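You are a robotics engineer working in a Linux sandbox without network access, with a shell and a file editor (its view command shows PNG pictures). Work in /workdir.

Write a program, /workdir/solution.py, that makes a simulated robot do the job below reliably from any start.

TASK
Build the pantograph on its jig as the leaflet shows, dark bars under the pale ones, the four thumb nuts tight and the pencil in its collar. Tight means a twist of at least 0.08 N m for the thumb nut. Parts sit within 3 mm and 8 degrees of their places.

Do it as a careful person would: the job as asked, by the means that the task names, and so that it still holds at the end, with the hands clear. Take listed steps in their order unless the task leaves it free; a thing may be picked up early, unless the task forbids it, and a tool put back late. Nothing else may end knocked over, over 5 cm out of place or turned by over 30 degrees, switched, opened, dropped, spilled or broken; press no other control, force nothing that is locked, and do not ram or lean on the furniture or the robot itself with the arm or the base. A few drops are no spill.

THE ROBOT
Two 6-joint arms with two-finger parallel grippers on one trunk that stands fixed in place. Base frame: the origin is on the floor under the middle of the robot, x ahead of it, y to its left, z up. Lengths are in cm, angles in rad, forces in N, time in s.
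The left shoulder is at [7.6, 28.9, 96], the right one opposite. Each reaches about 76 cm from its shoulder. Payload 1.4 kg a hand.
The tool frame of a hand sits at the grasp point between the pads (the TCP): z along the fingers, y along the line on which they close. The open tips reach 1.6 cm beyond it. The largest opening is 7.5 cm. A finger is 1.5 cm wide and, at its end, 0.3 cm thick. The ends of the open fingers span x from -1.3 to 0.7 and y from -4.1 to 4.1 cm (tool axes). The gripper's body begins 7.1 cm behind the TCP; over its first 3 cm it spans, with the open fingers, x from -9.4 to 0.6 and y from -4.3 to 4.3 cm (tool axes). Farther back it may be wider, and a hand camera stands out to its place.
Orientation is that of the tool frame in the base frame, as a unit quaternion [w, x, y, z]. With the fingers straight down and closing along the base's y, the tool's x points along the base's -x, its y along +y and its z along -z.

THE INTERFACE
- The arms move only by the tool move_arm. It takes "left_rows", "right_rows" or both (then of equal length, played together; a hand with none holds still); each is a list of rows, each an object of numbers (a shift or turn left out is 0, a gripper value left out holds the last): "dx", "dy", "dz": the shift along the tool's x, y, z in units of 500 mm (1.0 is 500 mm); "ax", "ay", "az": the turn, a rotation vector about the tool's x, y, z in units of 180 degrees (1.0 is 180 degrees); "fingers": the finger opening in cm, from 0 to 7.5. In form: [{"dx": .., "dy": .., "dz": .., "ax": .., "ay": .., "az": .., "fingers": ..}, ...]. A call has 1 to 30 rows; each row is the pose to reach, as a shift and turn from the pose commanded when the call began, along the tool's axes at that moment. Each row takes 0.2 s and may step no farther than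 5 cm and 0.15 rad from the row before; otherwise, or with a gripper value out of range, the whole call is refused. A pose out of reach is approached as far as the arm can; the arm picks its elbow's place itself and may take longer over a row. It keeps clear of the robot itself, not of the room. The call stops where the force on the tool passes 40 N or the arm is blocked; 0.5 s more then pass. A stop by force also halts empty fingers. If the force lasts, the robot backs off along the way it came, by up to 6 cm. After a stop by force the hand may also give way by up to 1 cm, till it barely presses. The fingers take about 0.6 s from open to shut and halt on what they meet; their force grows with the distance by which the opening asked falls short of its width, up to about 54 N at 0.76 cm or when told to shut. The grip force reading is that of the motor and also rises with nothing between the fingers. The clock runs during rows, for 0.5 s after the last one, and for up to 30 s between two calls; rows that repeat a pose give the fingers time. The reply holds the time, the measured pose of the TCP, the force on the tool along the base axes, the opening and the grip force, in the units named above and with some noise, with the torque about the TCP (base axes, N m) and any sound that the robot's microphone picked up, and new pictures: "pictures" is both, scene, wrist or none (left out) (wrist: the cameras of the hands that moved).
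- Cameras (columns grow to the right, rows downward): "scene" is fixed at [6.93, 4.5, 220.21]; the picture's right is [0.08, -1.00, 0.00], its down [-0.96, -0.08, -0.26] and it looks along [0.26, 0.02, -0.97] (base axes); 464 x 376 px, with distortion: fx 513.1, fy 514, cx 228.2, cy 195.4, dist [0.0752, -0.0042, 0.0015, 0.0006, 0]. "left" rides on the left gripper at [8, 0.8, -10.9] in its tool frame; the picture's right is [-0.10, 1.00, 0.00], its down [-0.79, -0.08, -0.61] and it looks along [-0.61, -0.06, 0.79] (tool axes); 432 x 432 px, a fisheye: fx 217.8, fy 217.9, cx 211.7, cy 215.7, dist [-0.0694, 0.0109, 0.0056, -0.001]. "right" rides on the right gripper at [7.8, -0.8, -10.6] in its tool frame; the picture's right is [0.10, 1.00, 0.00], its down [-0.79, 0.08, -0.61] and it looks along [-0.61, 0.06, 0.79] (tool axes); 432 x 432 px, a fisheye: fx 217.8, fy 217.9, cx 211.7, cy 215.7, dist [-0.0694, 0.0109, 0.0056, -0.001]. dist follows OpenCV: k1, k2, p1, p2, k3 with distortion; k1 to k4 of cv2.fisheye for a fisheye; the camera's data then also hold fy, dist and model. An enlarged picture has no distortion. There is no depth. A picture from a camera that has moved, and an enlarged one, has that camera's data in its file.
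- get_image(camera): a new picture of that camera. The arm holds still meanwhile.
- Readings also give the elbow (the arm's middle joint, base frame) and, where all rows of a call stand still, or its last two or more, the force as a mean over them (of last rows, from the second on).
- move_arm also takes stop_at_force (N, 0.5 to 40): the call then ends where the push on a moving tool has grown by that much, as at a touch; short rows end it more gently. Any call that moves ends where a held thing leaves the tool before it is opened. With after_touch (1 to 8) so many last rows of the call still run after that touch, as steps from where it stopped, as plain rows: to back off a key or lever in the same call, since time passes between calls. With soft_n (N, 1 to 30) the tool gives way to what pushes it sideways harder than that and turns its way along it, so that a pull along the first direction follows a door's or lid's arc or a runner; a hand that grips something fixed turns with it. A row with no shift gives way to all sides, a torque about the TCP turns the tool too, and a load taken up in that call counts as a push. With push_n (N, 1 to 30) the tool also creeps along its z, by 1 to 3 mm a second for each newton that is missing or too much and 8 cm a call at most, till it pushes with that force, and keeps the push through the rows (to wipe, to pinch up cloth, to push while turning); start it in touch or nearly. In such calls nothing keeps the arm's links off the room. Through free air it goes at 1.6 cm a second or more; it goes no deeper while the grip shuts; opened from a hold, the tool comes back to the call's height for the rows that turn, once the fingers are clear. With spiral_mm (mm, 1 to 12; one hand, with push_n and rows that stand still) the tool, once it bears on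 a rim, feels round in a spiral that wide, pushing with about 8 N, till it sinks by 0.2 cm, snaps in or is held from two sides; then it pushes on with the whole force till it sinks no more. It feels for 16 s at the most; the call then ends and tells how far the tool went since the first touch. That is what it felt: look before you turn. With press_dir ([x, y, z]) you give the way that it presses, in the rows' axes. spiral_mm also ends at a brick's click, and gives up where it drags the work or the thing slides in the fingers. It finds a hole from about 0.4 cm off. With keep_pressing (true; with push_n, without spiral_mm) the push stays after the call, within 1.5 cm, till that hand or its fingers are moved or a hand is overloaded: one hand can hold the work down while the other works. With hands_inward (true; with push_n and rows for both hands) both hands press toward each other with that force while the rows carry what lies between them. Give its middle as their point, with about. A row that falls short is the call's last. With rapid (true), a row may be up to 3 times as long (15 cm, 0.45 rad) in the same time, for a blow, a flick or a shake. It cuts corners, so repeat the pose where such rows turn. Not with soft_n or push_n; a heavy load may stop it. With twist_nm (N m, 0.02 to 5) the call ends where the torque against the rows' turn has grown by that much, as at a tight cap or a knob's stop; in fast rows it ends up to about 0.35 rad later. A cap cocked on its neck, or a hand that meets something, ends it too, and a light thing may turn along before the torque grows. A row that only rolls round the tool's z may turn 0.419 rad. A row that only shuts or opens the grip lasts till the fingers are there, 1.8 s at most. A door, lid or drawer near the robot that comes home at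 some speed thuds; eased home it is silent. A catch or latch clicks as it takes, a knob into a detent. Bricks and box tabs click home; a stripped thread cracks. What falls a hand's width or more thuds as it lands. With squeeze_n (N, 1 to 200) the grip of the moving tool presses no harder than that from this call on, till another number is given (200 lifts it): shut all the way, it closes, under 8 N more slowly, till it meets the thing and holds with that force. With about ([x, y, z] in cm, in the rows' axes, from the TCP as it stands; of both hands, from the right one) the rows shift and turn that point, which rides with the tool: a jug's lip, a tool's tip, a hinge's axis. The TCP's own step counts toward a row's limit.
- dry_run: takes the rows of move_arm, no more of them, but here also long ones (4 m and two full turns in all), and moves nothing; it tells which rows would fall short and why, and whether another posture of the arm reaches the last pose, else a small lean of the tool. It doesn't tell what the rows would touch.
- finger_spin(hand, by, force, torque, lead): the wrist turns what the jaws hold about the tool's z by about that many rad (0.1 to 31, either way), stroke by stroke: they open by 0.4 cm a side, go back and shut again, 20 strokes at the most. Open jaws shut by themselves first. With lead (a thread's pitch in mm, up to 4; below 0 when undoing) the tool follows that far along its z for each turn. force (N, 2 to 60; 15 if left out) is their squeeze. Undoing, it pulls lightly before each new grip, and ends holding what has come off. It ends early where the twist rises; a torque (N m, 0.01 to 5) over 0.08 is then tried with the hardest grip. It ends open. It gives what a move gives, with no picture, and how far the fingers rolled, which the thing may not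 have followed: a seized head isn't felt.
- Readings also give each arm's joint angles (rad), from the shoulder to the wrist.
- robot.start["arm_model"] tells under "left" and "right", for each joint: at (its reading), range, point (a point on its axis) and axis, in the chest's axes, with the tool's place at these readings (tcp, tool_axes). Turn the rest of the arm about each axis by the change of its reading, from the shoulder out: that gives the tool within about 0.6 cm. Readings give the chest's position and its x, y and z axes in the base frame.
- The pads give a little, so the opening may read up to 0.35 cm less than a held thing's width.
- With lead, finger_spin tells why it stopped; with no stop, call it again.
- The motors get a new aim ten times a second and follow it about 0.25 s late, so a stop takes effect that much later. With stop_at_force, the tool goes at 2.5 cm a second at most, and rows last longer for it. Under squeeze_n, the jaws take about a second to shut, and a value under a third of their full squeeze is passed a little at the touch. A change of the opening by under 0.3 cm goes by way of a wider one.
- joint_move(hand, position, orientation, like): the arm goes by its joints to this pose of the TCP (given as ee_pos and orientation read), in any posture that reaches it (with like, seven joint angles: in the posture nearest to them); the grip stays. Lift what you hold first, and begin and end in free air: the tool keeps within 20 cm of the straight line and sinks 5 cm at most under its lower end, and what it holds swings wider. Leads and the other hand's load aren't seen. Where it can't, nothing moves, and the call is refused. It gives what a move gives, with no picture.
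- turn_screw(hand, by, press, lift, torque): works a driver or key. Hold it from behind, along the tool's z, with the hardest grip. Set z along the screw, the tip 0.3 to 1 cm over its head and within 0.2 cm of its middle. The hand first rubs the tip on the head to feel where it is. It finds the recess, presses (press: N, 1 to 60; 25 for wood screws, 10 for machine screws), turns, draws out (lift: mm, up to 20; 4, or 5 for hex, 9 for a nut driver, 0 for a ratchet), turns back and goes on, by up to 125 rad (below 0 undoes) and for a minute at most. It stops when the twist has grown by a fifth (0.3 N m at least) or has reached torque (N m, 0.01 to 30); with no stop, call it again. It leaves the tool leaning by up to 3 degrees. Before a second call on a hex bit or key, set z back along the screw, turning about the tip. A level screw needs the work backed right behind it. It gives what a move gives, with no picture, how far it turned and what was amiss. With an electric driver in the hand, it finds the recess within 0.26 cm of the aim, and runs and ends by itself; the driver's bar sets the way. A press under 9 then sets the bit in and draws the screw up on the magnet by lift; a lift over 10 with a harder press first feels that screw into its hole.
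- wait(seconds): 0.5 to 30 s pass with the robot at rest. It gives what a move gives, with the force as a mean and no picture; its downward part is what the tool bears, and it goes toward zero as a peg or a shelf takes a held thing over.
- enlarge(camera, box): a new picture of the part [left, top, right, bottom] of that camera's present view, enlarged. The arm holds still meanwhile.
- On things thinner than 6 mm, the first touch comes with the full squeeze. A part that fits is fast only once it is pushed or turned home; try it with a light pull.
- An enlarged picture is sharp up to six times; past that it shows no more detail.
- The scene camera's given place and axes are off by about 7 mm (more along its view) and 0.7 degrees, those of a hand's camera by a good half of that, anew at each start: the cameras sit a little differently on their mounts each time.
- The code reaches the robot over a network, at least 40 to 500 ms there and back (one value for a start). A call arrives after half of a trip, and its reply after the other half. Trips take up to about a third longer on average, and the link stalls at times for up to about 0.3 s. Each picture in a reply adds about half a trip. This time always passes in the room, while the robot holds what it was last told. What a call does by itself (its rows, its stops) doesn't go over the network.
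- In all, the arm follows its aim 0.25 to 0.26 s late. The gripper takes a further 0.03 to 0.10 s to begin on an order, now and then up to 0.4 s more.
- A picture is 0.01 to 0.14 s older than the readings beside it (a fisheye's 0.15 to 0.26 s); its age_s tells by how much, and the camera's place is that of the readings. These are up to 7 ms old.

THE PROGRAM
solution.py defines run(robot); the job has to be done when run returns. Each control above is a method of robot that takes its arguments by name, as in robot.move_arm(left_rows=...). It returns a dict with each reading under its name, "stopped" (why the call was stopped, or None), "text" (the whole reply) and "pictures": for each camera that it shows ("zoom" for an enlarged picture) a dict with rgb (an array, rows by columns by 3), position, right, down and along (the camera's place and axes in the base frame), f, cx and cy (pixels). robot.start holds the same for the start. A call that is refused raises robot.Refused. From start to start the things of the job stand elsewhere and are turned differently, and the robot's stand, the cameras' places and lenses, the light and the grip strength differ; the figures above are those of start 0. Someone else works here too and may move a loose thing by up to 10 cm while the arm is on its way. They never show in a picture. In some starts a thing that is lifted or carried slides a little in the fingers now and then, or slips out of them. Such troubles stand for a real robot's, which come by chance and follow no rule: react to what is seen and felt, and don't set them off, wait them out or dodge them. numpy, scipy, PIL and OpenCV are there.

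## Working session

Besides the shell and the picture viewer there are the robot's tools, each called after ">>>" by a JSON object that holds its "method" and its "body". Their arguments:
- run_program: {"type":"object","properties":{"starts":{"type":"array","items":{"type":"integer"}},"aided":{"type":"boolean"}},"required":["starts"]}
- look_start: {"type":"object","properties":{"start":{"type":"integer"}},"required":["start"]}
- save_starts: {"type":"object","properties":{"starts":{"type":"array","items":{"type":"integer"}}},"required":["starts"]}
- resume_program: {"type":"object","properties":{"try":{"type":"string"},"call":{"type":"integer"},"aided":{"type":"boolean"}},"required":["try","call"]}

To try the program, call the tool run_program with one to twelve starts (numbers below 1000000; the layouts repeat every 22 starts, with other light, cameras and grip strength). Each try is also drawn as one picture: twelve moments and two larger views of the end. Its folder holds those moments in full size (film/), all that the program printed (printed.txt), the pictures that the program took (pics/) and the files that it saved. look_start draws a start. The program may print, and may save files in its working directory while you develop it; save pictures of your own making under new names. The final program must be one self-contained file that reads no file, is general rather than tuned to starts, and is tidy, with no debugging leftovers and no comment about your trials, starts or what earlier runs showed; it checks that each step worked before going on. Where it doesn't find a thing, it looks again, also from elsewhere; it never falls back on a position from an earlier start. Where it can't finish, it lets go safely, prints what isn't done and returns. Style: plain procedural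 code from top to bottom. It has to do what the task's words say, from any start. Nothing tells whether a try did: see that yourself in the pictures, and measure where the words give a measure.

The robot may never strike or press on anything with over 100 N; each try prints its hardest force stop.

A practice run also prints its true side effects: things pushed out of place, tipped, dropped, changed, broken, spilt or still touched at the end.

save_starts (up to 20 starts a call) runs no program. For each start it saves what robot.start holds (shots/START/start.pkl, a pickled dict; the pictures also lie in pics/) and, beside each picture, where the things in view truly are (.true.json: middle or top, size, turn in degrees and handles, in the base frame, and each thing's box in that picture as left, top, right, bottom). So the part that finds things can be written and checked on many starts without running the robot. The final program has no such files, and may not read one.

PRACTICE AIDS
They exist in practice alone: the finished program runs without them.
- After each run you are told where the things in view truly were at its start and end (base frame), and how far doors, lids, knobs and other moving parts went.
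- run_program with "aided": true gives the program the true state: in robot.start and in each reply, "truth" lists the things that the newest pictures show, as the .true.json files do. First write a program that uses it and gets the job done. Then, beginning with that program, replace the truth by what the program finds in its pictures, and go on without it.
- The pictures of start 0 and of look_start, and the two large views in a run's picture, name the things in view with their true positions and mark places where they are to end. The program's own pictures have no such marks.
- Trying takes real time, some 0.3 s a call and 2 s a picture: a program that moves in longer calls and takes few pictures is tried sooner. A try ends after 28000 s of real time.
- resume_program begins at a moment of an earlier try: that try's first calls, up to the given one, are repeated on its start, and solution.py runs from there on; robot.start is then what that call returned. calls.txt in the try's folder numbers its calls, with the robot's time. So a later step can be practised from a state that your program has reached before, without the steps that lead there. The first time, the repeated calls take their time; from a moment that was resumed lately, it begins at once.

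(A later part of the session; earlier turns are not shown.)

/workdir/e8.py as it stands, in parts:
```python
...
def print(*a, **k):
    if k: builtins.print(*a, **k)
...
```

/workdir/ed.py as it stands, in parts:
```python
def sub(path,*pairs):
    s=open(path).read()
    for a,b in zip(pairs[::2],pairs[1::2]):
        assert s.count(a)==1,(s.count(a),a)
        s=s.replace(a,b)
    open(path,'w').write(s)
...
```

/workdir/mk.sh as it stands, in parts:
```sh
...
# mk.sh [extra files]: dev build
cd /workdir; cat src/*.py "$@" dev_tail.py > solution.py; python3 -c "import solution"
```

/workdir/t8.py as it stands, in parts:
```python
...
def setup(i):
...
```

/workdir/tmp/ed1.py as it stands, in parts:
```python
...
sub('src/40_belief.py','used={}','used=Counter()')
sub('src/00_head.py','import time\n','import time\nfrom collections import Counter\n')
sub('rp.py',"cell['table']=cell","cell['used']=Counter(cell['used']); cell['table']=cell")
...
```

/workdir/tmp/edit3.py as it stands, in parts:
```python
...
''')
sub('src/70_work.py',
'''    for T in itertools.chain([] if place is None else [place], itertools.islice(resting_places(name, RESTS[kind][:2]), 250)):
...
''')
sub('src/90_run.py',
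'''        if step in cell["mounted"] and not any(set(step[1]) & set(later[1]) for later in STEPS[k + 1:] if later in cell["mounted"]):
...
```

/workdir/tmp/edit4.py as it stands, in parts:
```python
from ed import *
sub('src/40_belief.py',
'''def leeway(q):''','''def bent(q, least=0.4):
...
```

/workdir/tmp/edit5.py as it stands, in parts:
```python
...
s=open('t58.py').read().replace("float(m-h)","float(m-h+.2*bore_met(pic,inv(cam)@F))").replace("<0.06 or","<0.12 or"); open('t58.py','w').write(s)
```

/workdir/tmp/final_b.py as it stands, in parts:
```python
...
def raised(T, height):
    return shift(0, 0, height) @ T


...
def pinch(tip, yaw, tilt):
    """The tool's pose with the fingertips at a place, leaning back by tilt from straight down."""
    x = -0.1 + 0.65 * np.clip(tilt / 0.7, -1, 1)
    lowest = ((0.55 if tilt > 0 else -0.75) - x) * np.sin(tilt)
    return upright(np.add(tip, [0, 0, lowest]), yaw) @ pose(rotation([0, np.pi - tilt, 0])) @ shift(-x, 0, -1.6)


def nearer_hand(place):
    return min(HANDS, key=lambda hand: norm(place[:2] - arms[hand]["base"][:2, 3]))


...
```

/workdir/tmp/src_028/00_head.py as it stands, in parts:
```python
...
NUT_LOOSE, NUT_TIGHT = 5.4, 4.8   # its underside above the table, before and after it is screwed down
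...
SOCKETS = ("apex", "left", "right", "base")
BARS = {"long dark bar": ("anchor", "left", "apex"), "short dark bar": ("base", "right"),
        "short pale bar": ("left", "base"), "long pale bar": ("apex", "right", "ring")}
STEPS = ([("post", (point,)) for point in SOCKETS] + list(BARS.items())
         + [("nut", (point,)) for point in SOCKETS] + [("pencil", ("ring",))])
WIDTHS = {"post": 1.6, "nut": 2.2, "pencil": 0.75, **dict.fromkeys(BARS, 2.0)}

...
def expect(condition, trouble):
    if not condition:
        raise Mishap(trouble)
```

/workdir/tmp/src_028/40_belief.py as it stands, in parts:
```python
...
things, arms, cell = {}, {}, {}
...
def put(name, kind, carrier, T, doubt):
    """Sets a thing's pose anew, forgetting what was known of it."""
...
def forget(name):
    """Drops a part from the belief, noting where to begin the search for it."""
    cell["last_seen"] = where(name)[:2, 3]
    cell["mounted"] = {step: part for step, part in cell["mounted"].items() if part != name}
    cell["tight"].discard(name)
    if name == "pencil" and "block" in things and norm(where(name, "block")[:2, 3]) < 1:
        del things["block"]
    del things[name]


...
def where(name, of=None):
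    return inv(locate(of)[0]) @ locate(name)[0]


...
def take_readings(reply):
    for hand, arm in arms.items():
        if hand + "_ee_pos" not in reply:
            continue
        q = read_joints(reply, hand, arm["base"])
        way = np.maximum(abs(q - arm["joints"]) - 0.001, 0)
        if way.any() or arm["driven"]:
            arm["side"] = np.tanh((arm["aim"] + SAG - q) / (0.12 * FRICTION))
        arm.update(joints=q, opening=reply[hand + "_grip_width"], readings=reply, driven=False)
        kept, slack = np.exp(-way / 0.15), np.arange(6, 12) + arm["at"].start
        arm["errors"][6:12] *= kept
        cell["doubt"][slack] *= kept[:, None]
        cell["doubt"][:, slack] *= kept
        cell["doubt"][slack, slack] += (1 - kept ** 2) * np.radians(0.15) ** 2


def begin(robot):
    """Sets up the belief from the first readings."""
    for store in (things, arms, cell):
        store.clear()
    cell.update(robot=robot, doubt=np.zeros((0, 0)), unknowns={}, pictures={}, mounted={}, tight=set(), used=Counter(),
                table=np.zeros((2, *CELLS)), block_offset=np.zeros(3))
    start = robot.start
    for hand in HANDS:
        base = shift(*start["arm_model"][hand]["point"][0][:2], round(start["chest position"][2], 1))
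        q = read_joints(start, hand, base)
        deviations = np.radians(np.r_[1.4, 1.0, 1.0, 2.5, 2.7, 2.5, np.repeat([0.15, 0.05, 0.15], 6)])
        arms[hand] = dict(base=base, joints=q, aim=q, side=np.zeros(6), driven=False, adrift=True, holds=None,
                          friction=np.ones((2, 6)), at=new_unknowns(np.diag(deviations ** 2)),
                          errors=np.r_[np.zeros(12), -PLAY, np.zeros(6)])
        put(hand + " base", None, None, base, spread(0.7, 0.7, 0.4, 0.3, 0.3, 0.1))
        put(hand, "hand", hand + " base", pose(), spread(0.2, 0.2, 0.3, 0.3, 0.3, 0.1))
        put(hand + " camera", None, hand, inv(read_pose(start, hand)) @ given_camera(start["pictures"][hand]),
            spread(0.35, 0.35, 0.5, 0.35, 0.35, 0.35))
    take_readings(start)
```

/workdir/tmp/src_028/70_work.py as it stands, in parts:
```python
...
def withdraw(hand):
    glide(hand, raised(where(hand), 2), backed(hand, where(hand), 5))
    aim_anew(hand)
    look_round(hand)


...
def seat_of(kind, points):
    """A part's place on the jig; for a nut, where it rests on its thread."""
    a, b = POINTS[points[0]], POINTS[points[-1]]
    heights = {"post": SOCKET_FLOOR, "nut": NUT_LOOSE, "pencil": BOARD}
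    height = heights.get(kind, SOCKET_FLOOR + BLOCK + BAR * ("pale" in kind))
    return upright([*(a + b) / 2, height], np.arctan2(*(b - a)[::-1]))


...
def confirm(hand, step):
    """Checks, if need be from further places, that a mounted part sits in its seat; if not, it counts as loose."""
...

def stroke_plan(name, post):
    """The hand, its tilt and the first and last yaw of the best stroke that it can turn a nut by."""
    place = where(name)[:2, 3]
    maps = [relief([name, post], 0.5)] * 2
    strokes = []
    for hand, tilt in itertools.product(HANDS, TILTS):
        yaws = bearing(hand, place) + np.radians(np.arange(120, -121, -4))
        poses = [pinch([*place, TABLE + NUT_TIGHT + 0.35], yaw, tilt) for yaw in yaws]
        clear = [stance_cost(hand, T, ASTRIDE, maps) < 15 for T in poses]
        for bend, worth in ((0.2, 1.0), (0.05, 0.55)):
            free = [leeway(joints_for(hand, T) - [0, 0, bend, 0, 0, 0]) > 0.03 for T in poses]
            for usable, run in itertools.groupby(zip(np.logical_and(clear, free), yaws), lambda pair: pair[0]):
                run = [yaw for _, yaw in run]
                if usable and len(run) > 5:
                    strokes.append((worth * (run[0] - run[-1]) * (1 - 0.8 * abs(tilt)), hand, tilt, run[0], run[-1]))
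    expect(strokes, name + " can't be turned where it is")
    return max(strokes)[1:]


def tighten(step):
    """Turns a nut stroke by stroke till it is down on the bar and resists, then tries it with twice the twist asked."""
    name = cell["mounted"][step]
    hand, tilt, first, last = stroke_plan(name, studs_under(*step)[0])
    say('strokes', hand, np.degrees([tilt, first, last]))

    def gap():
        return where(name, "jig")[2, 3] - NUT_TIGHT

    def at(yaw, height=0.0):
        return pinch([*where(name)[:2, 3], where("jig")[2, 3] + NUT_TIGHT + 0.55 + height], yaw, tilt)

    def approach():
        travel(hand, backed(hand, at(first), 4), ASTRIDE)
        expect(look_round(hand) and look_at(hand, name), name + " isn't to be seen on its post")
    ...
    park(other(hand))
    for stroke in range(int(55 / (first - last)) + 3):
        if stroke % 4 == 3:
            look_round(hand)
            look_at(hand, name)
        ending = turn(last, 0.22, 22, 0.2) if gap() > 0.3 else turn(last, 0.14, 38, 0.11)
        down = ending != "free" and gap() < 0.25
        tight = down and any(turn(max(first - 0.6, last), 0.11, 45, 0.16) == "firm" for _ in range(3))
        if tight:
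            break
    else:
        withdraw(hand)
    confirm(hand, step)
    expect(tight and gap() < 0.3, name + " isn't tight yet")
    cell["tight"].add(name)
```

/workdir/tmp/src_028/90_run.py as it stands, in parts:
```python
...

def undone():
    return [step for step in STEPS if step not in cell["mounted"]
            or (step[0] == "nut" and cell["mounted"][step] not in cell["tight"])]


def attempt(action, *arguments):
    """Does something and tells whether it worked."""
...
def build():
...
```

```bash
cd /workdir; PYTHONPATH=. python3 - <<'EOF'
from ed import *
sub('src/00_head.py','''STEPS = ([("post", (point,)) for point in SOCKETS] + list(BARS.items())
         + [("nut", (point,)) for point in SOCKETS] + [("pencil", ("ring",))])
''','''NUTS = [("nut", (point,)) for point in SOCKETS]
STEPS = [("post", (point,)) for point in SOCKETS] + list(BARS.items()) + NUTS + [("pencil", ("ring",))]
''')
sub('src/40_belief.py','''    cell["tight"].discard(name)
''','',
'''mounted={}, tight=set(), used=Counter(),''','''mounted={}, used=Counter(),''')
sub('src/70_work.py','''def stroke_plan(name, post):''','''def screwed(step):
    """How far a step's nut is screwed on: not at all, "caught" by some two turns, or "tight"."""
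    return step in cell["mounted"] and things[cell["mounted"][step]].get("screwed")


def stroke_plan(name, post):''',
'''    """Turns a nut stroke by stroke till it is down on the bar and resists, then tries it with twice the twist asked."""
    name = cell["mounted"][step]
''','''    """Turns a nut stroke by stroke till it is down on the bar and resists, then tries it with twice the twist asked.

    So low, a fingertip could lever the bar's other end off a bare stud. Till all nuts have caught, it stops early.
    """
    name, all_caught = cell["mounted"][step], all(screwed(nut) for nut in NUTS if nut != step)
''',
'''        return pinch([*where(name)[:2, 3], where("jig")[2, 3] + NUT_TIGHT + 0.55 + height], yaw, tilt)
''','''        over_bar = np.clip(gap() + 0.38, 0.55, 0.95) + height
        return pinch([*where(name)[:2, 3], where("jig")[2, 3] + NUT_TIGHT + over_bar], yaw, tilt)
''',
'''        if tight:
            break
    else:
        withdraw(hand)
    confirm(hand, step)
    expect(tight and gap() < 0.3, name + " isn't tight yet")
    cell["tight"].add(name)
''','''        if tight or (gap() < 0.42 and not all_caught):
            break
    if not tight:
        withdraw(hand)
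    confirm(hand, step)
    expect(tight and gap() < 0.3 if tight or all_caught else gap() < 0.53, name + " isn't far enough down yet")
    things[name]["screwed"] = "tight" if tight else "caught"
''')
sub('src/90_run.py','''    return [step for step in STEPS if step not in cell["mounted"]
            or (step[0] == "nut" and cell["mounted"][step] not in cell["tight"])]
''','''    """The steps that are left, in the order in which to take them."""
    steps = [step for step in STEPS if step not in cell["mounted"] or (step in NUTS and screwed(step) != "tight")]
    return sorted(steps, key=lambda step: (step[0] == "pencil", screwed(step) == "caught"))
''',
'''def undone():''','''def inspect_bars():
    """Checks that the upper bars still lie on their studs under the nuts."""
    hand = nearer_hand(where("jig")[:3, 3])
    for step in BARS.items():
        if "pale" in step[0]:
            hand = confirm(hand, step)


def undone():''',
'''        build()
    for hand, arm''','''        build()
    if not undone():
        attempt(inspect_bars)
    for hand, arm''')
EOF
grep -n '"tight"' src/*.py | cut -c1-150
cat > t65.py <<'EOF'
from t8 import *
def go(i):
    setup(i); a=[]; b=[]
    def sp(name,step):
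        try: h,t,x,y=stroke_plan(name,cell['mounted']['post',step[1]]); return f"{h[0]}{np.degrees(t):.0f},{np.degrees(x-y):.0f}"
        except Mishap: return 'none'
    for step in STEPS[:12]:
        loose=[n for n,t in things.items() if t['kind']==step[0] and t['carrier'] is None]
        name=loose[0] if loose else step[0]+str(step[1]); put(name,step[0],'jig',seat_of(*step),np.eye(6)*1e-6); cell['mounted'][step]=name
        if step[0]=='nut': a.append(sp(name,step)); things[name]['pose']=raised(things[name]['pose'],-.15); things[name]['screwed']='caught'
        if i==0 and step[0]=='nut': print([s[1][0] for s in undone()])
    for step in NUTS: b.append(sp(cell['mounted'][step],step))
    print(i,a,'same' if a==b else b,flush=True)
Pool(2).map(go,range(22),1)
EOF
python3 t65.py
```

```text
src/70_work.py:309:    """How far a step's nut is screwed on: not at all, "caught" by some two turns, or "tight"."""
src/70_work.py:395:    things[name]["screwed"] = "tight" if tight else "caught"
src/90_run.py:65:    steps = [step for step in STEPS if step not in cell["mounted"] or (step in NUTS and screwed(step) != "tight")]
['left', 'right', 'base', 'apex', 'ring']
['right', 'base', 'apex', 'left', 'ring']
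['base', 'apex', 'left', 'right', 'ring']
['apex', 'left', 'right', 'base', 'ring']
0 ['r33,120', 'l8,208', 'r0,216', 'r0,216'] same
1 ['r16,168', 'l0,216', 'r0,216', 'r0,216'] same
2 ['r38,96', 'r22,144', 'r16,184', 'r0,216'] same
3 ['r16,168', 'l0,216', 'r0,216', 'r0,216'] same
4 ['r33,120', 'l8,208', 'r0,216', 'r0,216'] same
5 ['l8,208', 'l0,216', 'l0,216', 'l0,224'] same
6 ['r33,120', 'l8,208', 'r0,216', 'r0,216'] same
7 ['r0,216', 'r0,216', 'l0,216', 'r8,208'] same
8 ['l8,208', 'l0,216', 'l0,216', 'l0,224'] same
9 ['r33,120', 'l8,208', 'r0,216', 'r0,216'] same
10 ['r33,120', 'l8,208', 'r0,216', 'r0,216'] same
11 ['r8,208', 'r16,176', 'l16,176', 'r42,80'] same
12 ['r0,216', 'r0,216', 'r8,208', 'r22,136'] same
13 ['r0,224', 'r0,216', 'r0,216', 'r8,208'] same
14 ['r33,120', 'l8,208', 'r0,216', 'r0,216'] same
15 ['l46,80', 'l22,136', 'r38,104', 'l8,208'] same
16 ['r46,80', 'r38,96', 'r22,144', 'r8,208'] same
17 ['r38,112', 'r22,136', 'r8,208', 'r0,216'] same
18 ['r42,96', 'l16,136', 'r8,208', 'r0,216'] same
19 ['r0,216', 'r0,216', 'l8,208', 'r33,136'] same
20 ['l8,208', 'l0,216', 'l0,216', 'l0,224'] same
21 ['r33,120', 'l8,208', 'r0,216', 'r0,216'] same
```

```bash
cd /workdir; diff -ru tmp/src_028 src; cmp solution.py tmp/final_b.py && echo "solution.py is final_b"; ls runs | tail -3
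```

```text
diff -ru tmp/src_028/00_head.py src/00_head.py
--- tmp/src_028/00_head.py	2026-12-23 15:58:42.218810559 +0000
+++ src/00_head.py	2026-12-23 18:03:03.501896950 +0000
@@ -25,8 +25,8 @@
 SOCKETS = ("apex", "left", "right", "base")
 BARS = {"long dark bar": ("anchor", "left", "apex"), "short dark bar": ("base", "right"),
         "short pale bar": ("left", "base"), "long pale bar": ("apex", "right", "ring")}
-STEPS = ([("post", (point,)) for point in SOCKETS] + list(BARS.items())
-         + [("nut", (point,)) for point in SOCKETS] + [("pencil", ("ring",))])
+NUTS = [("nut", (point,)) for point in SOCKETS]
+STEPS = [("post", (point,)) for point in SOCKETS] + list(BARS.items()) + NUTS + [("pencil", ("ring",))]
 WIDTHS = {"post": 1.6, "nut": 2.2, "pencil": 0.75, **dict.fromkeys(BARS, 2.0)}
 
 # Colours, as logarithms of their ratios to the table's.
diff -ru tmp/src_028/40_belief.py src/40_belief.py
--- tmp/src_028/40_belief.py	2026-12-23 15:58:42.218644888 +0000
+++ src/40_belief.py	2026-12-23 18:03:03.502191121 +0000
@@ -97,7 +97,6 @@
     """Drops a part from the belief, noting where to begin the search for it."""
     cell["last_seen"] = where(name)[:2, 3]
     cell["mounted"] = {step: part for step, part in cell["mounted"].items() if part != name}
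-    cell["tight"].discard(name)
     if name == "pencil" and "block" in things and norm(where(name, "block")[:2, 3]) < 1:
         del things["block"]
     del things[name]
@@ -209,7 +208,7 @@
     """Sets up the belief from the first readings."""
     for store in (things, arms, cell):
         store.clear()
-    cell.update(robot=robot, doubt=np.zeros((0, 0)), unknowns={}, pictures={}, mounted={}, tight=set(), used=Counter(),
+    cell.update(robot=robot, doubt=np.zeros((0, 0)), unknowns={}, pictures={}, mounted={}, used=Counter(),
                 table=np.zeros((2, *CELLS)), block_offset=np.zeros(3))
     start = robot.start
     for hand in HANDS:
diff -ru tmp/src_028/70_work.py src/70_work.py
--- tmp/src_028/70_work.py	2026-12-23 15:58:42.218756698 +0000
+++ src/70_work.py	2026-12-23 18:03:03.503143582 +0000
@@ -305,6 +305,11 @@
 ASTRIDE = 5.0    # the opening of the fingers between two strokes
 
 
+def screwed(step):
+    """How far a step's nut is screwed on: not at all, "caught" by some two turns, or "tight"."""
+    return step in cell["mounted"] and things[cell["mounted"][step]].get("screwed")
+
+
 def stroke_plan(name, post):
     """The hand, its tilt and the first and last yaw of the best stroke that it can turn a nut by."""
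     place = where(name)[:2, 3]
@@ -325,8 +330,11 @@
 
 
 def tighten(step):
-    """Turns a nut stroke by stroke till it is down on the bar and resists, then tries it with twice the twist asked."""
-    name = cell["mounted"][step]
+    """Turns a nut stroke by stroke till it is down on the bar and resists, then tries it with twice the twist asked.
+
+    So low, a fingertip could lever the bar's other end off a bare stud. Till all nuts have caught, it stops early.
+    """
+    name, all_caught = cell["mounted"][step], all(screwed(nut) for nut in NUTS if nut != step)
     hand, tilt, first, last = stroke_plan(name, studs_under(*step)[0])
     say('strokes', hand, np.degrees([tilt, first, last]))
 
@@ -334,7 +342,8 @@
         return where(name, "jig")[2, 3] - NUT_TIGHT
 
     def at(yaw, height=0.0):
-        return pinch([*where(name)[:2, 3], where("jig")[2, 3] + NUT_TIGHT + 0.55 + height], yaw, tilt)
+        over_bar = np.clip(gap() + 0.38, 0.55, 0.95) + height
+        return pinch([*where(name)[:2, 3], where("jig")[2, 3] + NUT_TIGHT + over_bar], yaw, tilt)
 
     def approach():
         travel(hand, backed(hand, at(first), 4), ASTRIDE)
@@ -377,10 +386,10 @@
         ending = turn(last, 0.22, 22, 0.2) if gap() > 0.3 else turn(last, 0.14, 38, 0.11)
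         down = ending != "free" and gap() < 0.25
         tight = down and any(turn(max(first - 0.6, last), 0.11, 45, 0.16) == "firm" for _ in range(3))
-        if tight:
+        if tight or (gap() < 0.42 and not all_caught):
             break
-    else:
+    if not tight:
         withdraw(hand)
     confirm(hand, step)
-    expect(tight and gap() < 0.3, name + " isn't tight yet")
-    cell["tight"].add(name)
+    expect(tight and gap() < 0.3 if tight or all_caught else gap() < 0.53, name + " isn't far enough down yet")
+    things[name]["screwed"] = "tight" if tight else "caught"
diff -ru tmp/src_028/90_run.py src/90_run.py
--- tmp/src_028/90_run.py	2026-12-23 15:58:42.218771258 +0000
+++ src/90_run.py	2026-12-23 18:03:03.503816983 +0000
@@ -52,9 +52,18 @@
         search(cell.pop("last_seen"), lambda: not missing())
 
 
+def inspect_bars():
+    """Checks that the upper bars still lie on their studs under the nuts."""
+    hand = nearer_hand(where("jig")[:3, 3])
+    for step in BARS.items():
+        if "pale" in step[0]:
+            hand = confirm(hand, step)
+
+
 def undone():
-    return [step for step in STEPS if step not in cell["mounted"]
-            or (step[0] == "nut" and cell["mounted"][step] not in cell["tight"])]
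+    """The steps that are left, in the order in which to take them."""
+    steps = [step for step in STEPS if step not in cell["mounted"] or (step in NUTS and screwed(step) != "tight")]
+    return sorted(steps, key=lambda step: (step[0] == "pencil", screwed(step) == "caught"))
 
 
 def attempt(action, *arguments):
@@ -81,6 +90,8 @@
     begin(robot)
     if any(attempt(survey) for _ in range(3)):
         build()
+    if not undone():
+        attempt(inspect_bars)
     for hand, arm in arms.items():
         if arm["holds"] and not attempt(lay_down, hand):
             attempt(clear_hands)
solution.py is final_b
028_start258
028_start260
028_start263
```

```bash
cd /workdir; PYTHONPATH=. python3 - <<'EOF'
from ed import *
sub('src/70_work.py','''    expect(tight and gap() < 0.3 if tight or all_caught else gap() < 0.53, name + " isn't far enough down yet")
''','''    expect(gap() < (0.3 if tight else 0.53), name + " isn't far enough down its thread")
    expect(tight or not all_caught, name + " isn't tight yet")
''')
sub('dev_tail.py',"3100","3500","1350","1500")
EOF
./mk.sh; python3 smoke.py
```

```text
smoke ok after 52 calls
```

>>> {"method": "run_program", "body": {"starts": [254,249,257,263], "aided": true}}

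```text
start 254: the program ran to its end; ended at 2509 s after 1144 calls; force stops 0; side effects: none; picture: runs/029_start254/film.png
truly, at the start (base frame, cm): pantograph jig middle [49.9, -19.2, 76.5], turned 87.0 degrees; pivot post middle [35.2, -45.2, 76.3], turned -138.0 degrees; pivot post middle [33.2, -19.7, 76.3], turned -57.0 degrees; pivot post middle [43.3, -41.6, 76.3], turned -120.0 degrees; pivot post middle [42.9, -47.6, 76.3], turned 155.0 degrees; long dark bar middle [51.4, 13.3, 75.7], turned 28.0 degrees; short dark bar middle [46.7, 22.1, 75.7], turned 28.0 degrees; short pale bar middle [53.8, 8.9, 75.7], turned 28.0 degrees; long pale bar middle [49.1, 17.7, 76.4], turned 28.0 degrees; red pencil stub middle [69.1, -47.2, 78.7], turned 115.0 degrees; thumb nut middle [66.1, -17.6, 74.7], turned 97.0 degrees; thumb nut middle [35.9, -53.9, 74.7], turned 3.0 degrees; thumb nut middle [30.8, -33.0, 74.7], turned 138.0 degrees; thumb nut middle [60.3, -47.0, 74.7], turned 75.0 degrees; address label middle [54.2, 39.5, 81.5], turned -90.0 degrees; label feeder middle [56.8, 39.5, 77.7], turned -90.0 degrees
truly, at the end (base frame, cm): pantograph jig middle [49.9, -19.2, 76.5], turned 87.0 degrees; pivot post middle [57.4, -19.5, 77.5], turned -93.0 degrees; pivot post middle [49.0, -26.9, 77.5], turned -95.0 degrees; pivot post middle [49.8, -11.4, 77.5], turned -96.0 degrees; pivot post middle [41.4, -18.8, 77.5], turned 177.0 degrees; long dark bar middle [49.0, -26.9, 77.9], turned -47.0 degrees; short dark bar middle [53.6, -15.5, 77.9], turned 133.0 degrees; short pale bar middle [53.2, -23.3, 78.5], turned 41.0 degrees; long pale bar middle [49.7, -11.4, 79.2], turned 41.0 degrees; red pencil stub middle [58.1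, -4.0, 80.2], turned 151.0 degrees; thumb nut middle [57.4, -19.5, 79.5], turned 99.0 degrees; thumb nut middle [49.0, -26.9, 79.5], turned 53.0 degrees; thumb nut middle [41.4, -18.8, 79.5], turned 153.0 degrees; thumb nut middle [49.8, -11.4, 79.5], turned 111.0 degrees; address label middle [54.2, 39.5, 81.5], turned -90.0 degrees; red tape gun middle [51.0, 53.2, 76.9], turned 5.0 degrees
Trouble: short dark bar isn't where it was

start 249: the program ran to its end; ended at 1670 s after 946 calls; force stops 0; side effects: none; picture: runs/029_start249/film.png
truly, at the start (base frame, cm): pantograph jig middle [40.5, -2.0, 76.5], turned 84.0 degrees; pivot post middle [43.7, -34.3, 76.3], turned 64.0 degrees; pivot post middle [23.2, -25.4, 76.3], turned 20.0 degrees; pivot post middle [51.9, -36.1, 76.3], turned 162.0 degrees; pivot post middle [56.9, -9.0, 76.3], turned -131.0 degrees; long dark bar middle [39.7, 26.0, 75.7], turned 0.0 degrees; short dark bar middle [39.7, 36.0, 75.7], turned 0.0 degrees; short pale bar middle [39.7, 21.0, 75.7], turned 0.0 degrees; long pale bar middle [34.7, 41.8, 75.0], turned 6.0 degrees; red pencil stub middle [64.4, -27.7, 78.7], turned 78.0 degrees; thumb nut middle [41.0, -28.0, 74.7], turned 68.0 degrees; thumb nut middle [22.6, -18.5, 74.7], turned -136.0 degrees; thumb nut middle [33.7, -35.5, 74.7], turned 70.0 degrees; thumb nut middle [28.0, -28.2, 74.7], turned 143.0 degrees; bar rest middle [39.7, 28.5, 74.7], turned -90.0 degrees; pencil block middle [64.4, -27.8, 76.0], turned 78.0 degrees
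truly, at the end (base frame, cm): pantograph jig middle [40.5, -2.0, 76.5], turned 83.0 degrees; pivot post middle [32.0, -1.1, 77.5], turned 173.0 degrees; pivot post middle [39.1, -9.6, 77.5], turned 83.0 degrees; pivot post middle [40.8, 5.8, 77.5], turned 174.0 degrees; pivot post middle [47.9, -2.8, 77.5], turned 171.0 degrees; long dark bar middle [39.1, -9.6, 77.9], turned -50.0 degrees; short dark bar middle [44.4, 1.5, 77.9], turned -50.0 degrees; short pale bar middle [43.5, -6.3, 78.5], turned -143.0 degrees; long pale bar middle [40.8, 5.8, 79.2], turned 38.0 degrees; red pencil stub middle [49.6, 12.7, 80.2], turned 110.0 degrees; thumb nut middle [47.9, -2.8, 79.5], turned 106.0 degrees; thumb nut middle [40.8, 5.8, 79.5], turned 6.0 degrees; thumb nut middle [32.0, -1.1, 79.5], turned 133.0 degrees; thumb nut middle [39.1, -9.6, 79.5], turned 168.0 degrees; address label middle [44.2, 54.5, 81.5], turned -90.0 degrees; bar rest middle [39.7, 28.5, 74.7], turned -90.0 degrees
Trouble: nut 0 lies otherwise than it seemed

start 257: the program ran to its end; ended at 2338 s after 1272 calls; force stops 0; side effects: none; picture: runs/029_start257/film.png
truly, at the start (base frame, cm): pantograph jig middle [55.7, 7.0, 76.5], turned -90.0 degrees; pivot post middle [40.2, 10.8, 76.3], turned 36.0 degrees; pivot post middle [47.6, -23.9, 76.3], turned 81.0 degrees; pivot post middle [50.9, -20.1, 76.3], turned -113.0 degrees; pivot post middle [42.0, -18.2, 76.3], turned -62.0 degrees; long dark bar middle [53.6, 39.2, 75.7], turned 11.0 degrees; short dark bar middle [51.8, 49.0, 75.7], turned 11.0 degrees; short pale bar middle [54.5, 34.3, 75.7], turned 11.0 degrees; long pale bar middle [52.7, 44.1, 76.4], turned 11.0 degrees; red pencil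 stub middle [61.2, -15.8, 78.7], turned 96.0 degrees; thumb nut middle [70.5, -23.5, 74.7], turned 66.0 degrees; thumb nut middle [72.7, -18.4, 74.7], turned 59.0 degrees; thumb nut middle [55.7, -18.5, 74.7], turned 18.0 degrees; thumb nut middle [40.6, 0.7, 74.7], turned 139.0 degrees; bar rest middle [53.1, 41.7, 74.7], turned -79.0 degrees
truly, at the end (base frame, cm): pantograph jig middle [55.7, 7.0, 76.5], turned -90.0 degrees; pivot post middle [57.4, 14.7, 76.8], turned 90.0 degrees; pivot post middle [48.2, 7.0, 77.5], turned -88.0 degrees; long dark bar middle [56.2, 14.8, 77.9], turned -44.0 degrees; short dark bar middle [52.2, 3.1, 77.9], turned -44.0 degrees; short pale bar middle [51.7, 11.4, 78.5], turned 52.0 degrees; long pale bar middle [56.3, -0.7, 79.2], turned -136.0 degrees; red pencil stub middle [61.2, -15.8, 78.7], turned 96.0 degrees; thumb nut middle [56.2, -0.7, 79.9], turned -20.0 degrees; thumb nut middle [48.2, 7.0, 79.5], turned 97.0 degrees; thumb nut middle [56.5, 14.7, 79.2], turned 51.0 degrees; thumb nut middle [64.2, 7.0, 79.5], turned 156.0 degrees; bar rest middle [53.1, 41.7, 74.7], turned -79.0 degrees
Trouble: nut 1 isn't far enough down its thread
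Trouble: nut 1 isn't in its seat
Trouble: nut 1 isn't between the fingers
Trouble: nut 1 isn't to be seen on its post
Trouble: nut 1 isn't to be seen on its post
Trouble: nut 1 isn't to be seen on its post
Trouble: nut 1 isn't to be seen on its post
Trouble: nut 1 isn't to be seen on its post
Trouble: nut 1 isn't to be seen on its post
Not done: nut at left
Not done: nut at right
Not done: pencil at ring

start 263: the program ran to its end; ended at 2186 s after 1051 calls; force stops 0; side effects: none; picture: runs/029_start263/film.png
truly, at the start (base frame, cm): pantograph jig middle [45.7, -3.0, 76.5], turned -90.0 degrees; pivot post middle [34.4, -29.8, 76.3], turned -124.0 degrees; pivot post middle [50.8, -25.1, 76.3], turned -97.0 degrees; pivot post middle [61.4, 0.7, 76.3], turned -160.0 degrees; pivot post middle [39.2, -29.9, 76.3], turned 163.0 degrees; long dark bar middle [46.5, 31.0, 75.7], turned 15.0 degrees; short dark bar middle [43.9, 40.7, 75.7], turned 15.0 degrees; short pale bar middle [47.8, 26.2, 75.7], turned 15.0 degrees; long pale bar middle [45.2, 35.9, 76.4], turned 15.0 degrees; red pencil stub middle [45.3, -29.2, 78.7], turned 95.0 degrees; thumb nut middle [39.7, -37.2, 74.7], turned 129.0 degrees; thumb nut middle [59.7, -29.6, 74.7], turned 84.0 degrees; thumb nut middle [61.0, -10.7, 74.7], turned -110.0 degrees; thumb nut middle [28.7, -27.0, 74.7], turned -48.0 degrees; pencil block middle [45.3, -29.3, 76.0], turned 95.0 degrees; bar rest middle [45.9, 33.5, 74.7], turned -75.0 degrees
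truly, at the end (base frame, cm): pantograph jig middle [45.7, -3.0, 76.5], turned -90.0 degrees; pivot post middle [46.2, -10.7, 77.5], turned 179.0 degrees; pivot post middle [46.2, 4.8, 77.5], turned -93.0 degrees; pivot post middle [38.2, -3.0, 77.5], turned -89.0 degrees; pivot post middle [54.2, -3.0, 77.5], turned -180.0 degrees; long dark bar middle [46.2, 4.7, 77.9], turned -44.0 degrees; short dark bar middle [42.2, -6.8, 77.9], turned -44.0 degrees; short pale bar middle [42.2, 0.9, 78.5], turned 44.0 degrees; long pale bar middle [46.1, -10.8, 79.2], turned -136.0 degrees; red pencil stub middle [38.2, -18.5, 80.2], turned 123.0 degrees; thumb nut middle [54.2, -3.0, 79.5], turned -173.0 degrees; thumb nut middle [46.2, 4.8, 79.5], turned 125.0 degrees; thumb nut middle [38.2, -3.0, 79.5], turned -64.0 degrees; thumb nut middle [46.2, -10.7, 79.5], turned -17.0 degrees; pencil block middle [45.6, -29.3, 76.0], turned 95.0 degrees; bar rest middle [45.9, 33.5, 74.7], turned -75.0 degrees
Trouble: nut 3 isn't where it was
Trouble: a pose is out of reach
```

```bash
cd /workdir; cp tmp/final_b.py solution.py; for s in 254 249 257 263; do tail -1 runs/029_start$s/say.txt; done; ls -l --time-style=full-iso runs/02[89]_start*/calls.txt | awk '{print $7,$9}' | sort | cut -c1-8,19-; grep -E 'strokes|turned|confirm nut|TROUBLE|STOPPED|NOTE|PLAN .*nut' runs/029_start257/say.txt | cut -c1-200 | sed 's/lag \[[^]]*\]//' | tail -95
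```

```text
[1144 2509s] wall 5639.572642564774 cpu 198.619045489
[946 1670s] wall 3743.7877988815308 cpu 140.367491825
[1272 2338s] wall 5252.086860895157 cpu 341.210358574
[1051 2185s] wall 4576.7611520290375 cpu 154.518021983
00:00:00 runs/028_start242/calls.txt
00:00:00 runs/028_start243/calls.txt
00:00:00 runs/028_start245/calls.txt
00:00:00 runs/028_start249/calls.txt
00:00:00 runs/028_start251/calls.txt
00:00:00 runs/028_start252/calls.txt
00:00:00 runs/028_start254/calls.txt
00:00:00 runs/028_start255/calls.txt
00:00:00 runs/028_start256/calls.txt
00:00:00 runs/028_start258/calls.txt
00:00:00 runs/028_start260/calls.txt
00:00:00 runs/028_start263/calls.txt
00:00:00 runs/029_start249/calls.txt
00:00:00 runs/029_start254/calls.txt
00:00:00 runs/029_start257/calls.txt
00:00:00 runs/029_start263/calls.txt
[851 1464s] turned 1.67 0.58 [0.01 0.03 0.04]  F [-3.7, 1.7, 0.2] w 1.97 [-0.01, 0.0, 0.02] 19.3 ([56.2, -0.7], [79.3, 80.8], 172.0, 1)
[860 1482s] turned 1.66 0.56 [ 0.17  0.24 -0.31]  F [0.7, -0.8, 0.3] w 1.99 [0.04, -0.01, 0.08] 21.4 ([56.4, -0.7], [79.3, 80.8], 78.0, 2)
[867 1499s] turned 1.67 0.54 [ 0.1   0.08 -0.29]  F [-1.8, -0.6, -0.4] w 1.99 [0.0, -0.05, 0.04] 20.7 ([56.3, -0.8], [79.3, 80.8], -14.0, 2)
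[874 1516s] turned 1.67 0.51 [ 0.08 -0.12 -0.09]  F [-5.6, 1.5, 0.1] w 1.97 [-0.05, -0.04, 0.06] 18.5 ([56.3, -0.8], [79.3, 80.8], -103.0, 1)
[878 1528s] turned 1.67 0.48 [ 0.02 -0.22  0.33]  F [-4.6, 0.8, 0.0] w 1.97 [-0.04, -0.01, 0.0] 21.2 ([56.2, -0.9], [79.2, 80.7], 167.0, 2)
[885 1543s] turned 1.67 0.45 [-0.03  0.06 -0.1 ]  F [-2.9, 1.0, 1.3] w 2.02 [-0.02, -0.04, 0.03] 21.6 ([56.2, -0.8], [79.3, 80.8], 73.0, 0)
[890 1557s] turned 1.67 0.43 [ 0.05 -0.11  0.21]  F [-5.8, 3.2, 0.2] w 2.06 [-0.03, -0.02, 0.07] 21.4 ([56.2, -0.8], [79.4, 80.8], -22.0, 1)
[895 1565s] confirm nut 3 [ 0.02 -0.19] ([56.2, -0.8], [79.2, 80.6], -22.0, 0)
[895 1565s] PLAN ('nut', ('base',)) ('nut 2', 'right', 22) 5.0 tilt 53.0 [0.089 1.023 1.752] [37. -4. 74.  0.  0.  0.]
[917 1617s] PLAN ('nut', ('base',)) ('nut 2', 'left', 1) 0.3 tilt 8.0 [ 0.193 -0.     2.011] None
[948 1665s] confirm nut 2 [0.02 0.02] ([48.2, 7.0], [79.4, 80.8], 96.0, 0)
[948 1665s] strokes left [   8.      75.435 -136.565]
[959 1689s] turned 3.69 0.65 [ 0.04  0.02 -0.19]  F [2.9, -2.8, 0.0] w 1.99 [-0.03, -0.01, 0.05] 21.6 ([48.2, 7.0], [79.4, 80.8], -114.0, 0)
[966 1706s] turned 3.69 0.6 [ 0.16  0.11 -0.04]  F [2.4, -0.9, 0.4] w 2.09 [-0.04, -0.01, 0.05] 21.5 ([48.3, 7.0], [79.3, 80.8], 36.0, 1)
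[972 1720s] turned 3.69 0.54 [ 0.03  0.25 -0.14]  F [0.1, 0.3, -0.1] w 2.11 [-0.04, -0.03, 0.05] 18.1 ([48.2, 7.0], [79.3, 80.7], -175.0, 1)
[980 1736s] turned 3.69 0.49 [ 0.16  0.34 -0.08]  F [0.9, -1.4, -0.3] w 1.99 [-0.03, 0.01, 0.06] 21.7 ([48.2, 7.0], [79.2, 80.6], -25.0, 1)
[986 1750s] turned 3.69 0.43 [-0.01  0.03  0.06]  F [1.9, -0.2, 0.7] w 2.06 [-0.02, 0.01, 0.06] 21.6 ([48.2, 7.0], [79.1, 80.6], 124.0, 1)
[992 1765s] turned 3.69 0.37 [ 0.14  0.03 -0.06]  F [1.5, -1.9, -0.4] w 2.11 [-0.05, 0.0, 0.04] 18.4 ([48.3, 7.0], [79.1, 80.5], -85.0, 1)
[998 1780s] turned 3.69 0.32 [-0.01  0.08 -0.1 ]  F [3.5, -2.1, 1.3] w 1.99 [-0.01, 0.04, 0.04] 21.1 ([48.1, 7.0], [79.0, 80.5], 65.0, 1)
[1006 1796s] turned 3.69 0.27 [ 0.05  0.14 -0.01]  F [4.0, -3.0, 2.2] w 2.06 [0.01, 0.04, 0.04] 33.7 ([48.2, 7.0], [79.0, 80.4], -146.0, 1)
[1012 1812s] turned 3.69 0.22 [-0.02  0.09  0.09]  F [0.5, 0.1, 0.2] w 2.09 [-0.04, 0.02, 0.01] 33.7 ([48.2, 7.0], [78.9, 80.3], 3.0, 1)
[1018 1828s] turned 3.69 0.16 [ 0.08  0.23 -0.13]  F [0.5, -0.7, -1.0] w 1.97 [0.0, -0.02, 0.05] 32.9 ([48.2, 7.0], [78.9, 80.3], 157.0, 0)
[1023 1839s] STOPPED move_arm stopped in row 12 (left hand): the torque grew by the amount asked; the commanded pose is now the measured one
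[1023 1839s] turned 1.27 0.1 [-0.04  0.01  0.04]  F [0.0, 0.5, 0.1] w 2.09 [0.01, 0.0, -0.03] 34.8 ([48.2, 7.0], [78.8, 80.2], 92.0, 0)
[1035 1859s] turned 0.55 0.1 [ 0.09  0.08 -0.11]  F [-2.2, -0.1, -1.0] w 2.06 [-0.02, -0.07, 0.56] 48.6 ([48.2, 7.0], [78.8, 80.3], 87.0, 0)
[1039 1862s] confirm nut 2 [ 0.04 -0.51] ([48.2, 7.0], [78.8, 80.2], 97.0, 0)
[1039 1862s] strokes left [ 46.     18.424 -61.576]
[1048 1880s] turned 1.39 0.4 [ 0.22 -0.09  0.02]  F [0.2, -0.1, -1.0] w 2.11 [0.0, 0.02, 0.03] 21.2 ([64.3, 7.0], [79.2, 80.6], -60.0, 1)
[1053 1894s] turned 1.39 0.38 [ 0.1  -0.16 -0.06]  F [-5.3, 0.3, 0.7] w 1.97 [-0.05, -0.11, 0.06] 22.1 ([64.2, 7.0], [79.2, 80.6], -131.0, 0)
[1058 1907s] turned 1.39 0.36 [ 0.23 -0.17  0.1 ]  F [-1.8, 0.1, 1.7] w 1.97 [-0.02, 0.01, 0.04] 20.2 ([64.3, 6.9], [79.1, 80.6], 145.0, 2)
[1066 1923s] turned 1.39 0.34 [ 0.05  0.12 -0.18]  F [-3.3, 0.4, -0.6] w 2.09 [0.04, -0.05, 0.05] 22.3 ([64.3, 7.1], [79.1, 80.6], 65.0, 2)
[1071 1937s] turned 1.39 0.32 [ 0.14 -0.05  0.02]  F [-4.3, 0.5, 0.0] w 2.11 [0.03, -0.08, 0.08] 17.7 ([64.3, 7.0], [79.2, 80.6], -15.0, 1)
[1075 1950s] turned 1.39 0.3 [ 0.01  0.08 -0.04]  F [-5.6, 1.8, 0.1] w 2.02 [-0.01, -0.05, 0.04] 32.9 ([64.2, 7.0], [79.1, 80.5], -91.0, 0)
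[1079 1962s] turned 1.39 0.27 [ 0.04  0.05 -0.13]  F [-2.8, 0.3, 0.1] w 1.94 [0.01, -0.02, 0.06] 32.1 ([64.2, 7.0], [79.0, 80.5], -172.0, 1)
[1087 1978s] turned 1.39 0.26 [-0.08  0.06 -0.11]  F [-1.5, 0.1, 0.0] w 2.04 [-0.01, 0.05, 0.05] 33.1 ([64.2, 6.9], [79.0, 80.5], 108.0, 1)
[1092 1990s] STOPPED move_arm stopped in row 10 (left hand): the torque grew by the amount asked; the commanded pose is now the measured one
[1092 1990s] turned 0.69 0.24 [-0.02 -0.13 -0.01]  F [-1.1, -0.8, 2.9] w 2.09 [0.02, 0.09, -0.06] 33.6 ([64.3, 7.0], [79.0, 80.4], 71.0, 1)
[1104 2007s] turned 0.59 0.24 [0.05 0.15 0.15]  F [0.6, -0.8, -1.0] w 2.06 [0.01, -0.02, 0.03] 42.1 ([64.2, 7.0], [79.0, 80.4], 38.0, 1)
[1108 2016s] turned 0.6 0.23 [ 0.02 -0.    0.26]  F [1.1, -0.8, 1.8] w 1.94 [0.01, 0.07, 0.02] 42.8 ([64.2, 6.9], [79.0, 80.4], 5.0, 1)
[1112 2024s] turned 0.59 0.22 [ 0.    0.01 -0.18]  F [2.1, -0.6, -1.0] w 2.02 [0.02, -0.02, 0.05] 43.0 ([64.2, 7.0], [79.0, 80.4], -28.0, 0)
[1116 2035s] turned 1.39 0.21 [-0.01  0.05  0.1 ]  F [-0.2, 0.2, 0.7] w 2.09 [0.0, 0.04, 0.01] 33.7 ([64.2, 6.9], [79.0, 80.4], -107.0, 1)
[1120 2047s] turned 1.39 0.18 [ 0.05  0.05 -0.05]  F [-5.3, 1.4, 0.5] w 2.04 [-0.02, -0.05, 0.02] 34.0 ([64.2, 7.0], [79.0, 80.4], 175.0, 1)
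[1126 2060s] turned 1.39 0.16 [-0.01  0.07 -0.12]  F [-6.3, 1.8, -0.8] w 1.94 [-0.02, -0.04, 0.07] 33.0 ([64.2, 7.0], [78.9, 80.4], 96.0, 1)
[1130 2072s] turned 1.39 0.14 [ 0.04  0.11 -0.13]  F [1.1, -0.5, 0.2] w 2.04 [0.01, 0.06, 0.03] 33.6 ([64.2, 7.0], [78.9, 80.3], 17.0, 0)
[1134 2084s] turned 1.39 0.12 [ 0.07 -0.11  0.16]  F [-3.8, 1.0, -0.4] w 2.11 [0.0, -0.01, 0.03] 33.6 ([64.2, 6.9], [78.9, 80.3], -62.0, 1)
[1139 2099s] turned 1.39 0.1 [-0.05  0.11  0.01]  F [-1.9, 0.7, 0.7] w 2.04 [0.06, 0.02, 0.01] 33.6 ([64.2, 7.0], [78.9, 80.3], -138.0, 0)
[1145 2112s] turned 1.36 0.07 [0.08 0.09 0.02]  F [-1.7, -0.3, 0.0] w 1.97 [-0.01, -0.05, 0.54] 33.0 ([64.2, 7.0], [78.9, 80.3], 147.0, 0)
[1158 2135s] turned 0.56 0.06 [ 0.17  0.12 -0.08]  F [2.9, -2.5, -1.7] w 1.97 [0.02, -0.01, 0.54] 35.5 ([64.3, 7.0], [78.8, 80.3], 147.0, 2)
[1162 2139s] confirm nut 0 [ 0.06 -0.55] ([64.2, 7.0], [78.8, 80.2], 156.0, 0)
[1162 2139s] strokes left [ 22.     51.089 -84.911]
[1170 2157s] turned 2.37 -0.08 [ 0.19 -0.11  0.01]  F [1.2, -0.1, 2.0] w 2.06 [-0.01, -0.01, 0.04] 33.9 ([56.5, 14.5], [78.8, 80.2], 44.0, 0)
[1177 2175s] turned 2.37 -0.08 [-0.15  0.12 -0.22]  F [0.0, -0.2, 0.5] w 2.09 [-0.01, -0.03, 0.0] 33.7 ([56.2, 14.7], [78.9, 80.3], -91.0, 1)
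[1181 2189s] turned 2.37 -0.08 [ 0.   -0.03 -0.06]  F [-2.2, -0.3, -0.6] w 2.06 [0.02, 0.01, 0.01] 33.9 ([56.3, 14.6], [78.8, 80.2], 134.0, 0)
[1187 2204s] turned 2.37 -0.03 [ 0.27 -0.07 -0.1 ]  F [0.6, -0.5, 0.0] w 2.06 [0.03, -0.01, 0.0] 33.7 ([56.6, 14.5], [78.8, 80.2], -2.0, 0)
[1190 2212s] TROUBLE nut 1 isn't between the fingers
[1196 2222s] confirm nut 0 [ 0.05 -0.56] ([64.2, 7.0], [78.8, 80.2], 156.0, 0)
[1197 2222s] confirm nut 1 [ 0.21 -0.63] ([56.5, 14.7], [77.8, 80.6], 51.0, 90)
[1198 2222s] confirm nut 3 [ 0.04 -0.22] ([56.2, -0.7], [79.2, 80.6], -20.0, 0)
[1199 2222s] confirm nut 2 [ 0.03 -0.54] ([48.2, 7.0], [78.8, 80.2], 97.0, 0)
[1199 2222s] strokes left [ 22.     50.952 -85.048]
[1202 2230s] TROUBLE nut 1 isn't to be seen on its post
[1208 2240s] confirm nut 0 [ 0.04 -0.56] ([64.2, 7.0], [78.8, 80.2], 156.0, 0)
[1209 2240s] confirm nut 1 [ 0.2  -0.63] ([56.5, 14.7], [77.8, 80.6], 51.0, 90)
[1210 2240s] confirm nut 3 [ 0.04 -0.22] ([56.2, -0.7], [79.2, 80.6], -20.0, 0)
[1211 2240s] confirm nut 2 [ 0.03 -0.54] ([48.2, 7.0], [78.8, 80.2], 97.0, 0)
[1211 2240s] strokes left [ 22.     50.949 -85.051]
[1214 2249s] TROUBLE nut 1 isn't to be seen on its post
[1220 2259s] confirm nut 0 [ 0.03 -0.56] ([64.2, 7.0], [78.8, 80.2], 156.0, 0)
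[1221 2259s] confirm nut 1 [ 0.2  -0.63] ([56.5, 14.7], [77.8, 80.6], 51.0, 90)
[1222 2259s] confirm nut 3 [ 0.04 -0.22] ([56.2, -0.7], [79.2, 80.6], -20.0, 0)
[1223 2259s] confirm nut 2 [ 0.03 -0.54] ([48.2, 7.0], [78.8, 80.2], 97.0, 0)
[1223 2259s] strokes left [ 22.     50.959 -85.041]
[1226 2267s] TROUBLE nut 1 isn't to be seen on its post
[1232 2277s] confirm nut 0 [ 0.03 -0.56] ([64.2, 7.0], [78.8, 80.2], 156.0, 0)
[1233 2277s] confirm nut 1 [ 0.2  -0.63] ([56.5, 14.7], [77.8, 80.6], 51.0, 90)
[1234 2277s] confirm nut 3 [ 0.04 -0.23] ([56.2, -0.7], [79.2, 80.6], -20.0, 0)
[1235 2277s] confirm nut 2 [ 0.03 -0.55] ([48.2, 7.0], [78.8, 80.2], 97.0, 0)
[1235 2277s] strokes left [ 22.     50.957 -85.043]
[1238 2285s] TROUBLE nut 1 isn't to be seen on its post
[1244 2295s] confirm nut 0 [ 0.03 -0.55] ([64.2, 7.0], [78.8, 80.2], 156.0, 0)
[1245 2295s] confirm nut 1 [ 0.2  -0.63] ([56.5, 14.7], [77.8, 80.6], 51.0, 90)
[1246 2295s] confirm nut 3 [ 0.04 -0.22] ([56.2, -0.7], [79.2, 80.6], -20.0, 0)
[1247 2295s] confirm nut 2 [ 0.03 -0.55] ([48.2, 7.0], [78.8, 80.2], 97.0, 0)
[1247 2295s] strokes left [ 22.     50.962 -85.038]
[1250 2304s] TROUBLE nut 1 isn't to be seen on its post
[1256 2314s] confirm nut 0 [ 0.03 -0.55] ([64.2, 7.0], [78.8, 80.2], 156.0, 0)
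[1257 2314s] confirm nut 1 [ 0.2  -0.63] ([56.5, 14.7], [77.8, 80.6], 51.0, 90)
[1258 2314s] confirm nut 3 [ 0.04 -0.22] ([56.2, -0.7], [79.2, 80.6], -20.0, 0)
[1259 2314s] confirm nut 2 [ 0.04 -0.55] ([48.2, 7.0], [78.8, 80.2], 97.0, 0)
[1259 2314s] strokes left [ 22.     50.962 -85.038]
[1262 2322s] TROUBLE nut 1 isn't to be seen on its post
[1268 2332s] confirm nut 0 [ 0.03 -0.55] ([64.2, 7.0], [78.8, 80.2], 156.0, 0)
[1269 2332s] confirm nut 1 [ 0.2  -0.63] ([56.5, 14.7], [77.8, 80.6], 51.0, 90)
[1270 2332s] confirm nut 3 [ 0.04 -0.22] ([56.2, -0.7], [79.2, 80.6], -20.0, 0)
[1271 2332s] confirm nut 2 [ 0.03 -0.55] ([48.2, 7.0], [78.8, 80.2], 97.0, 0)
```

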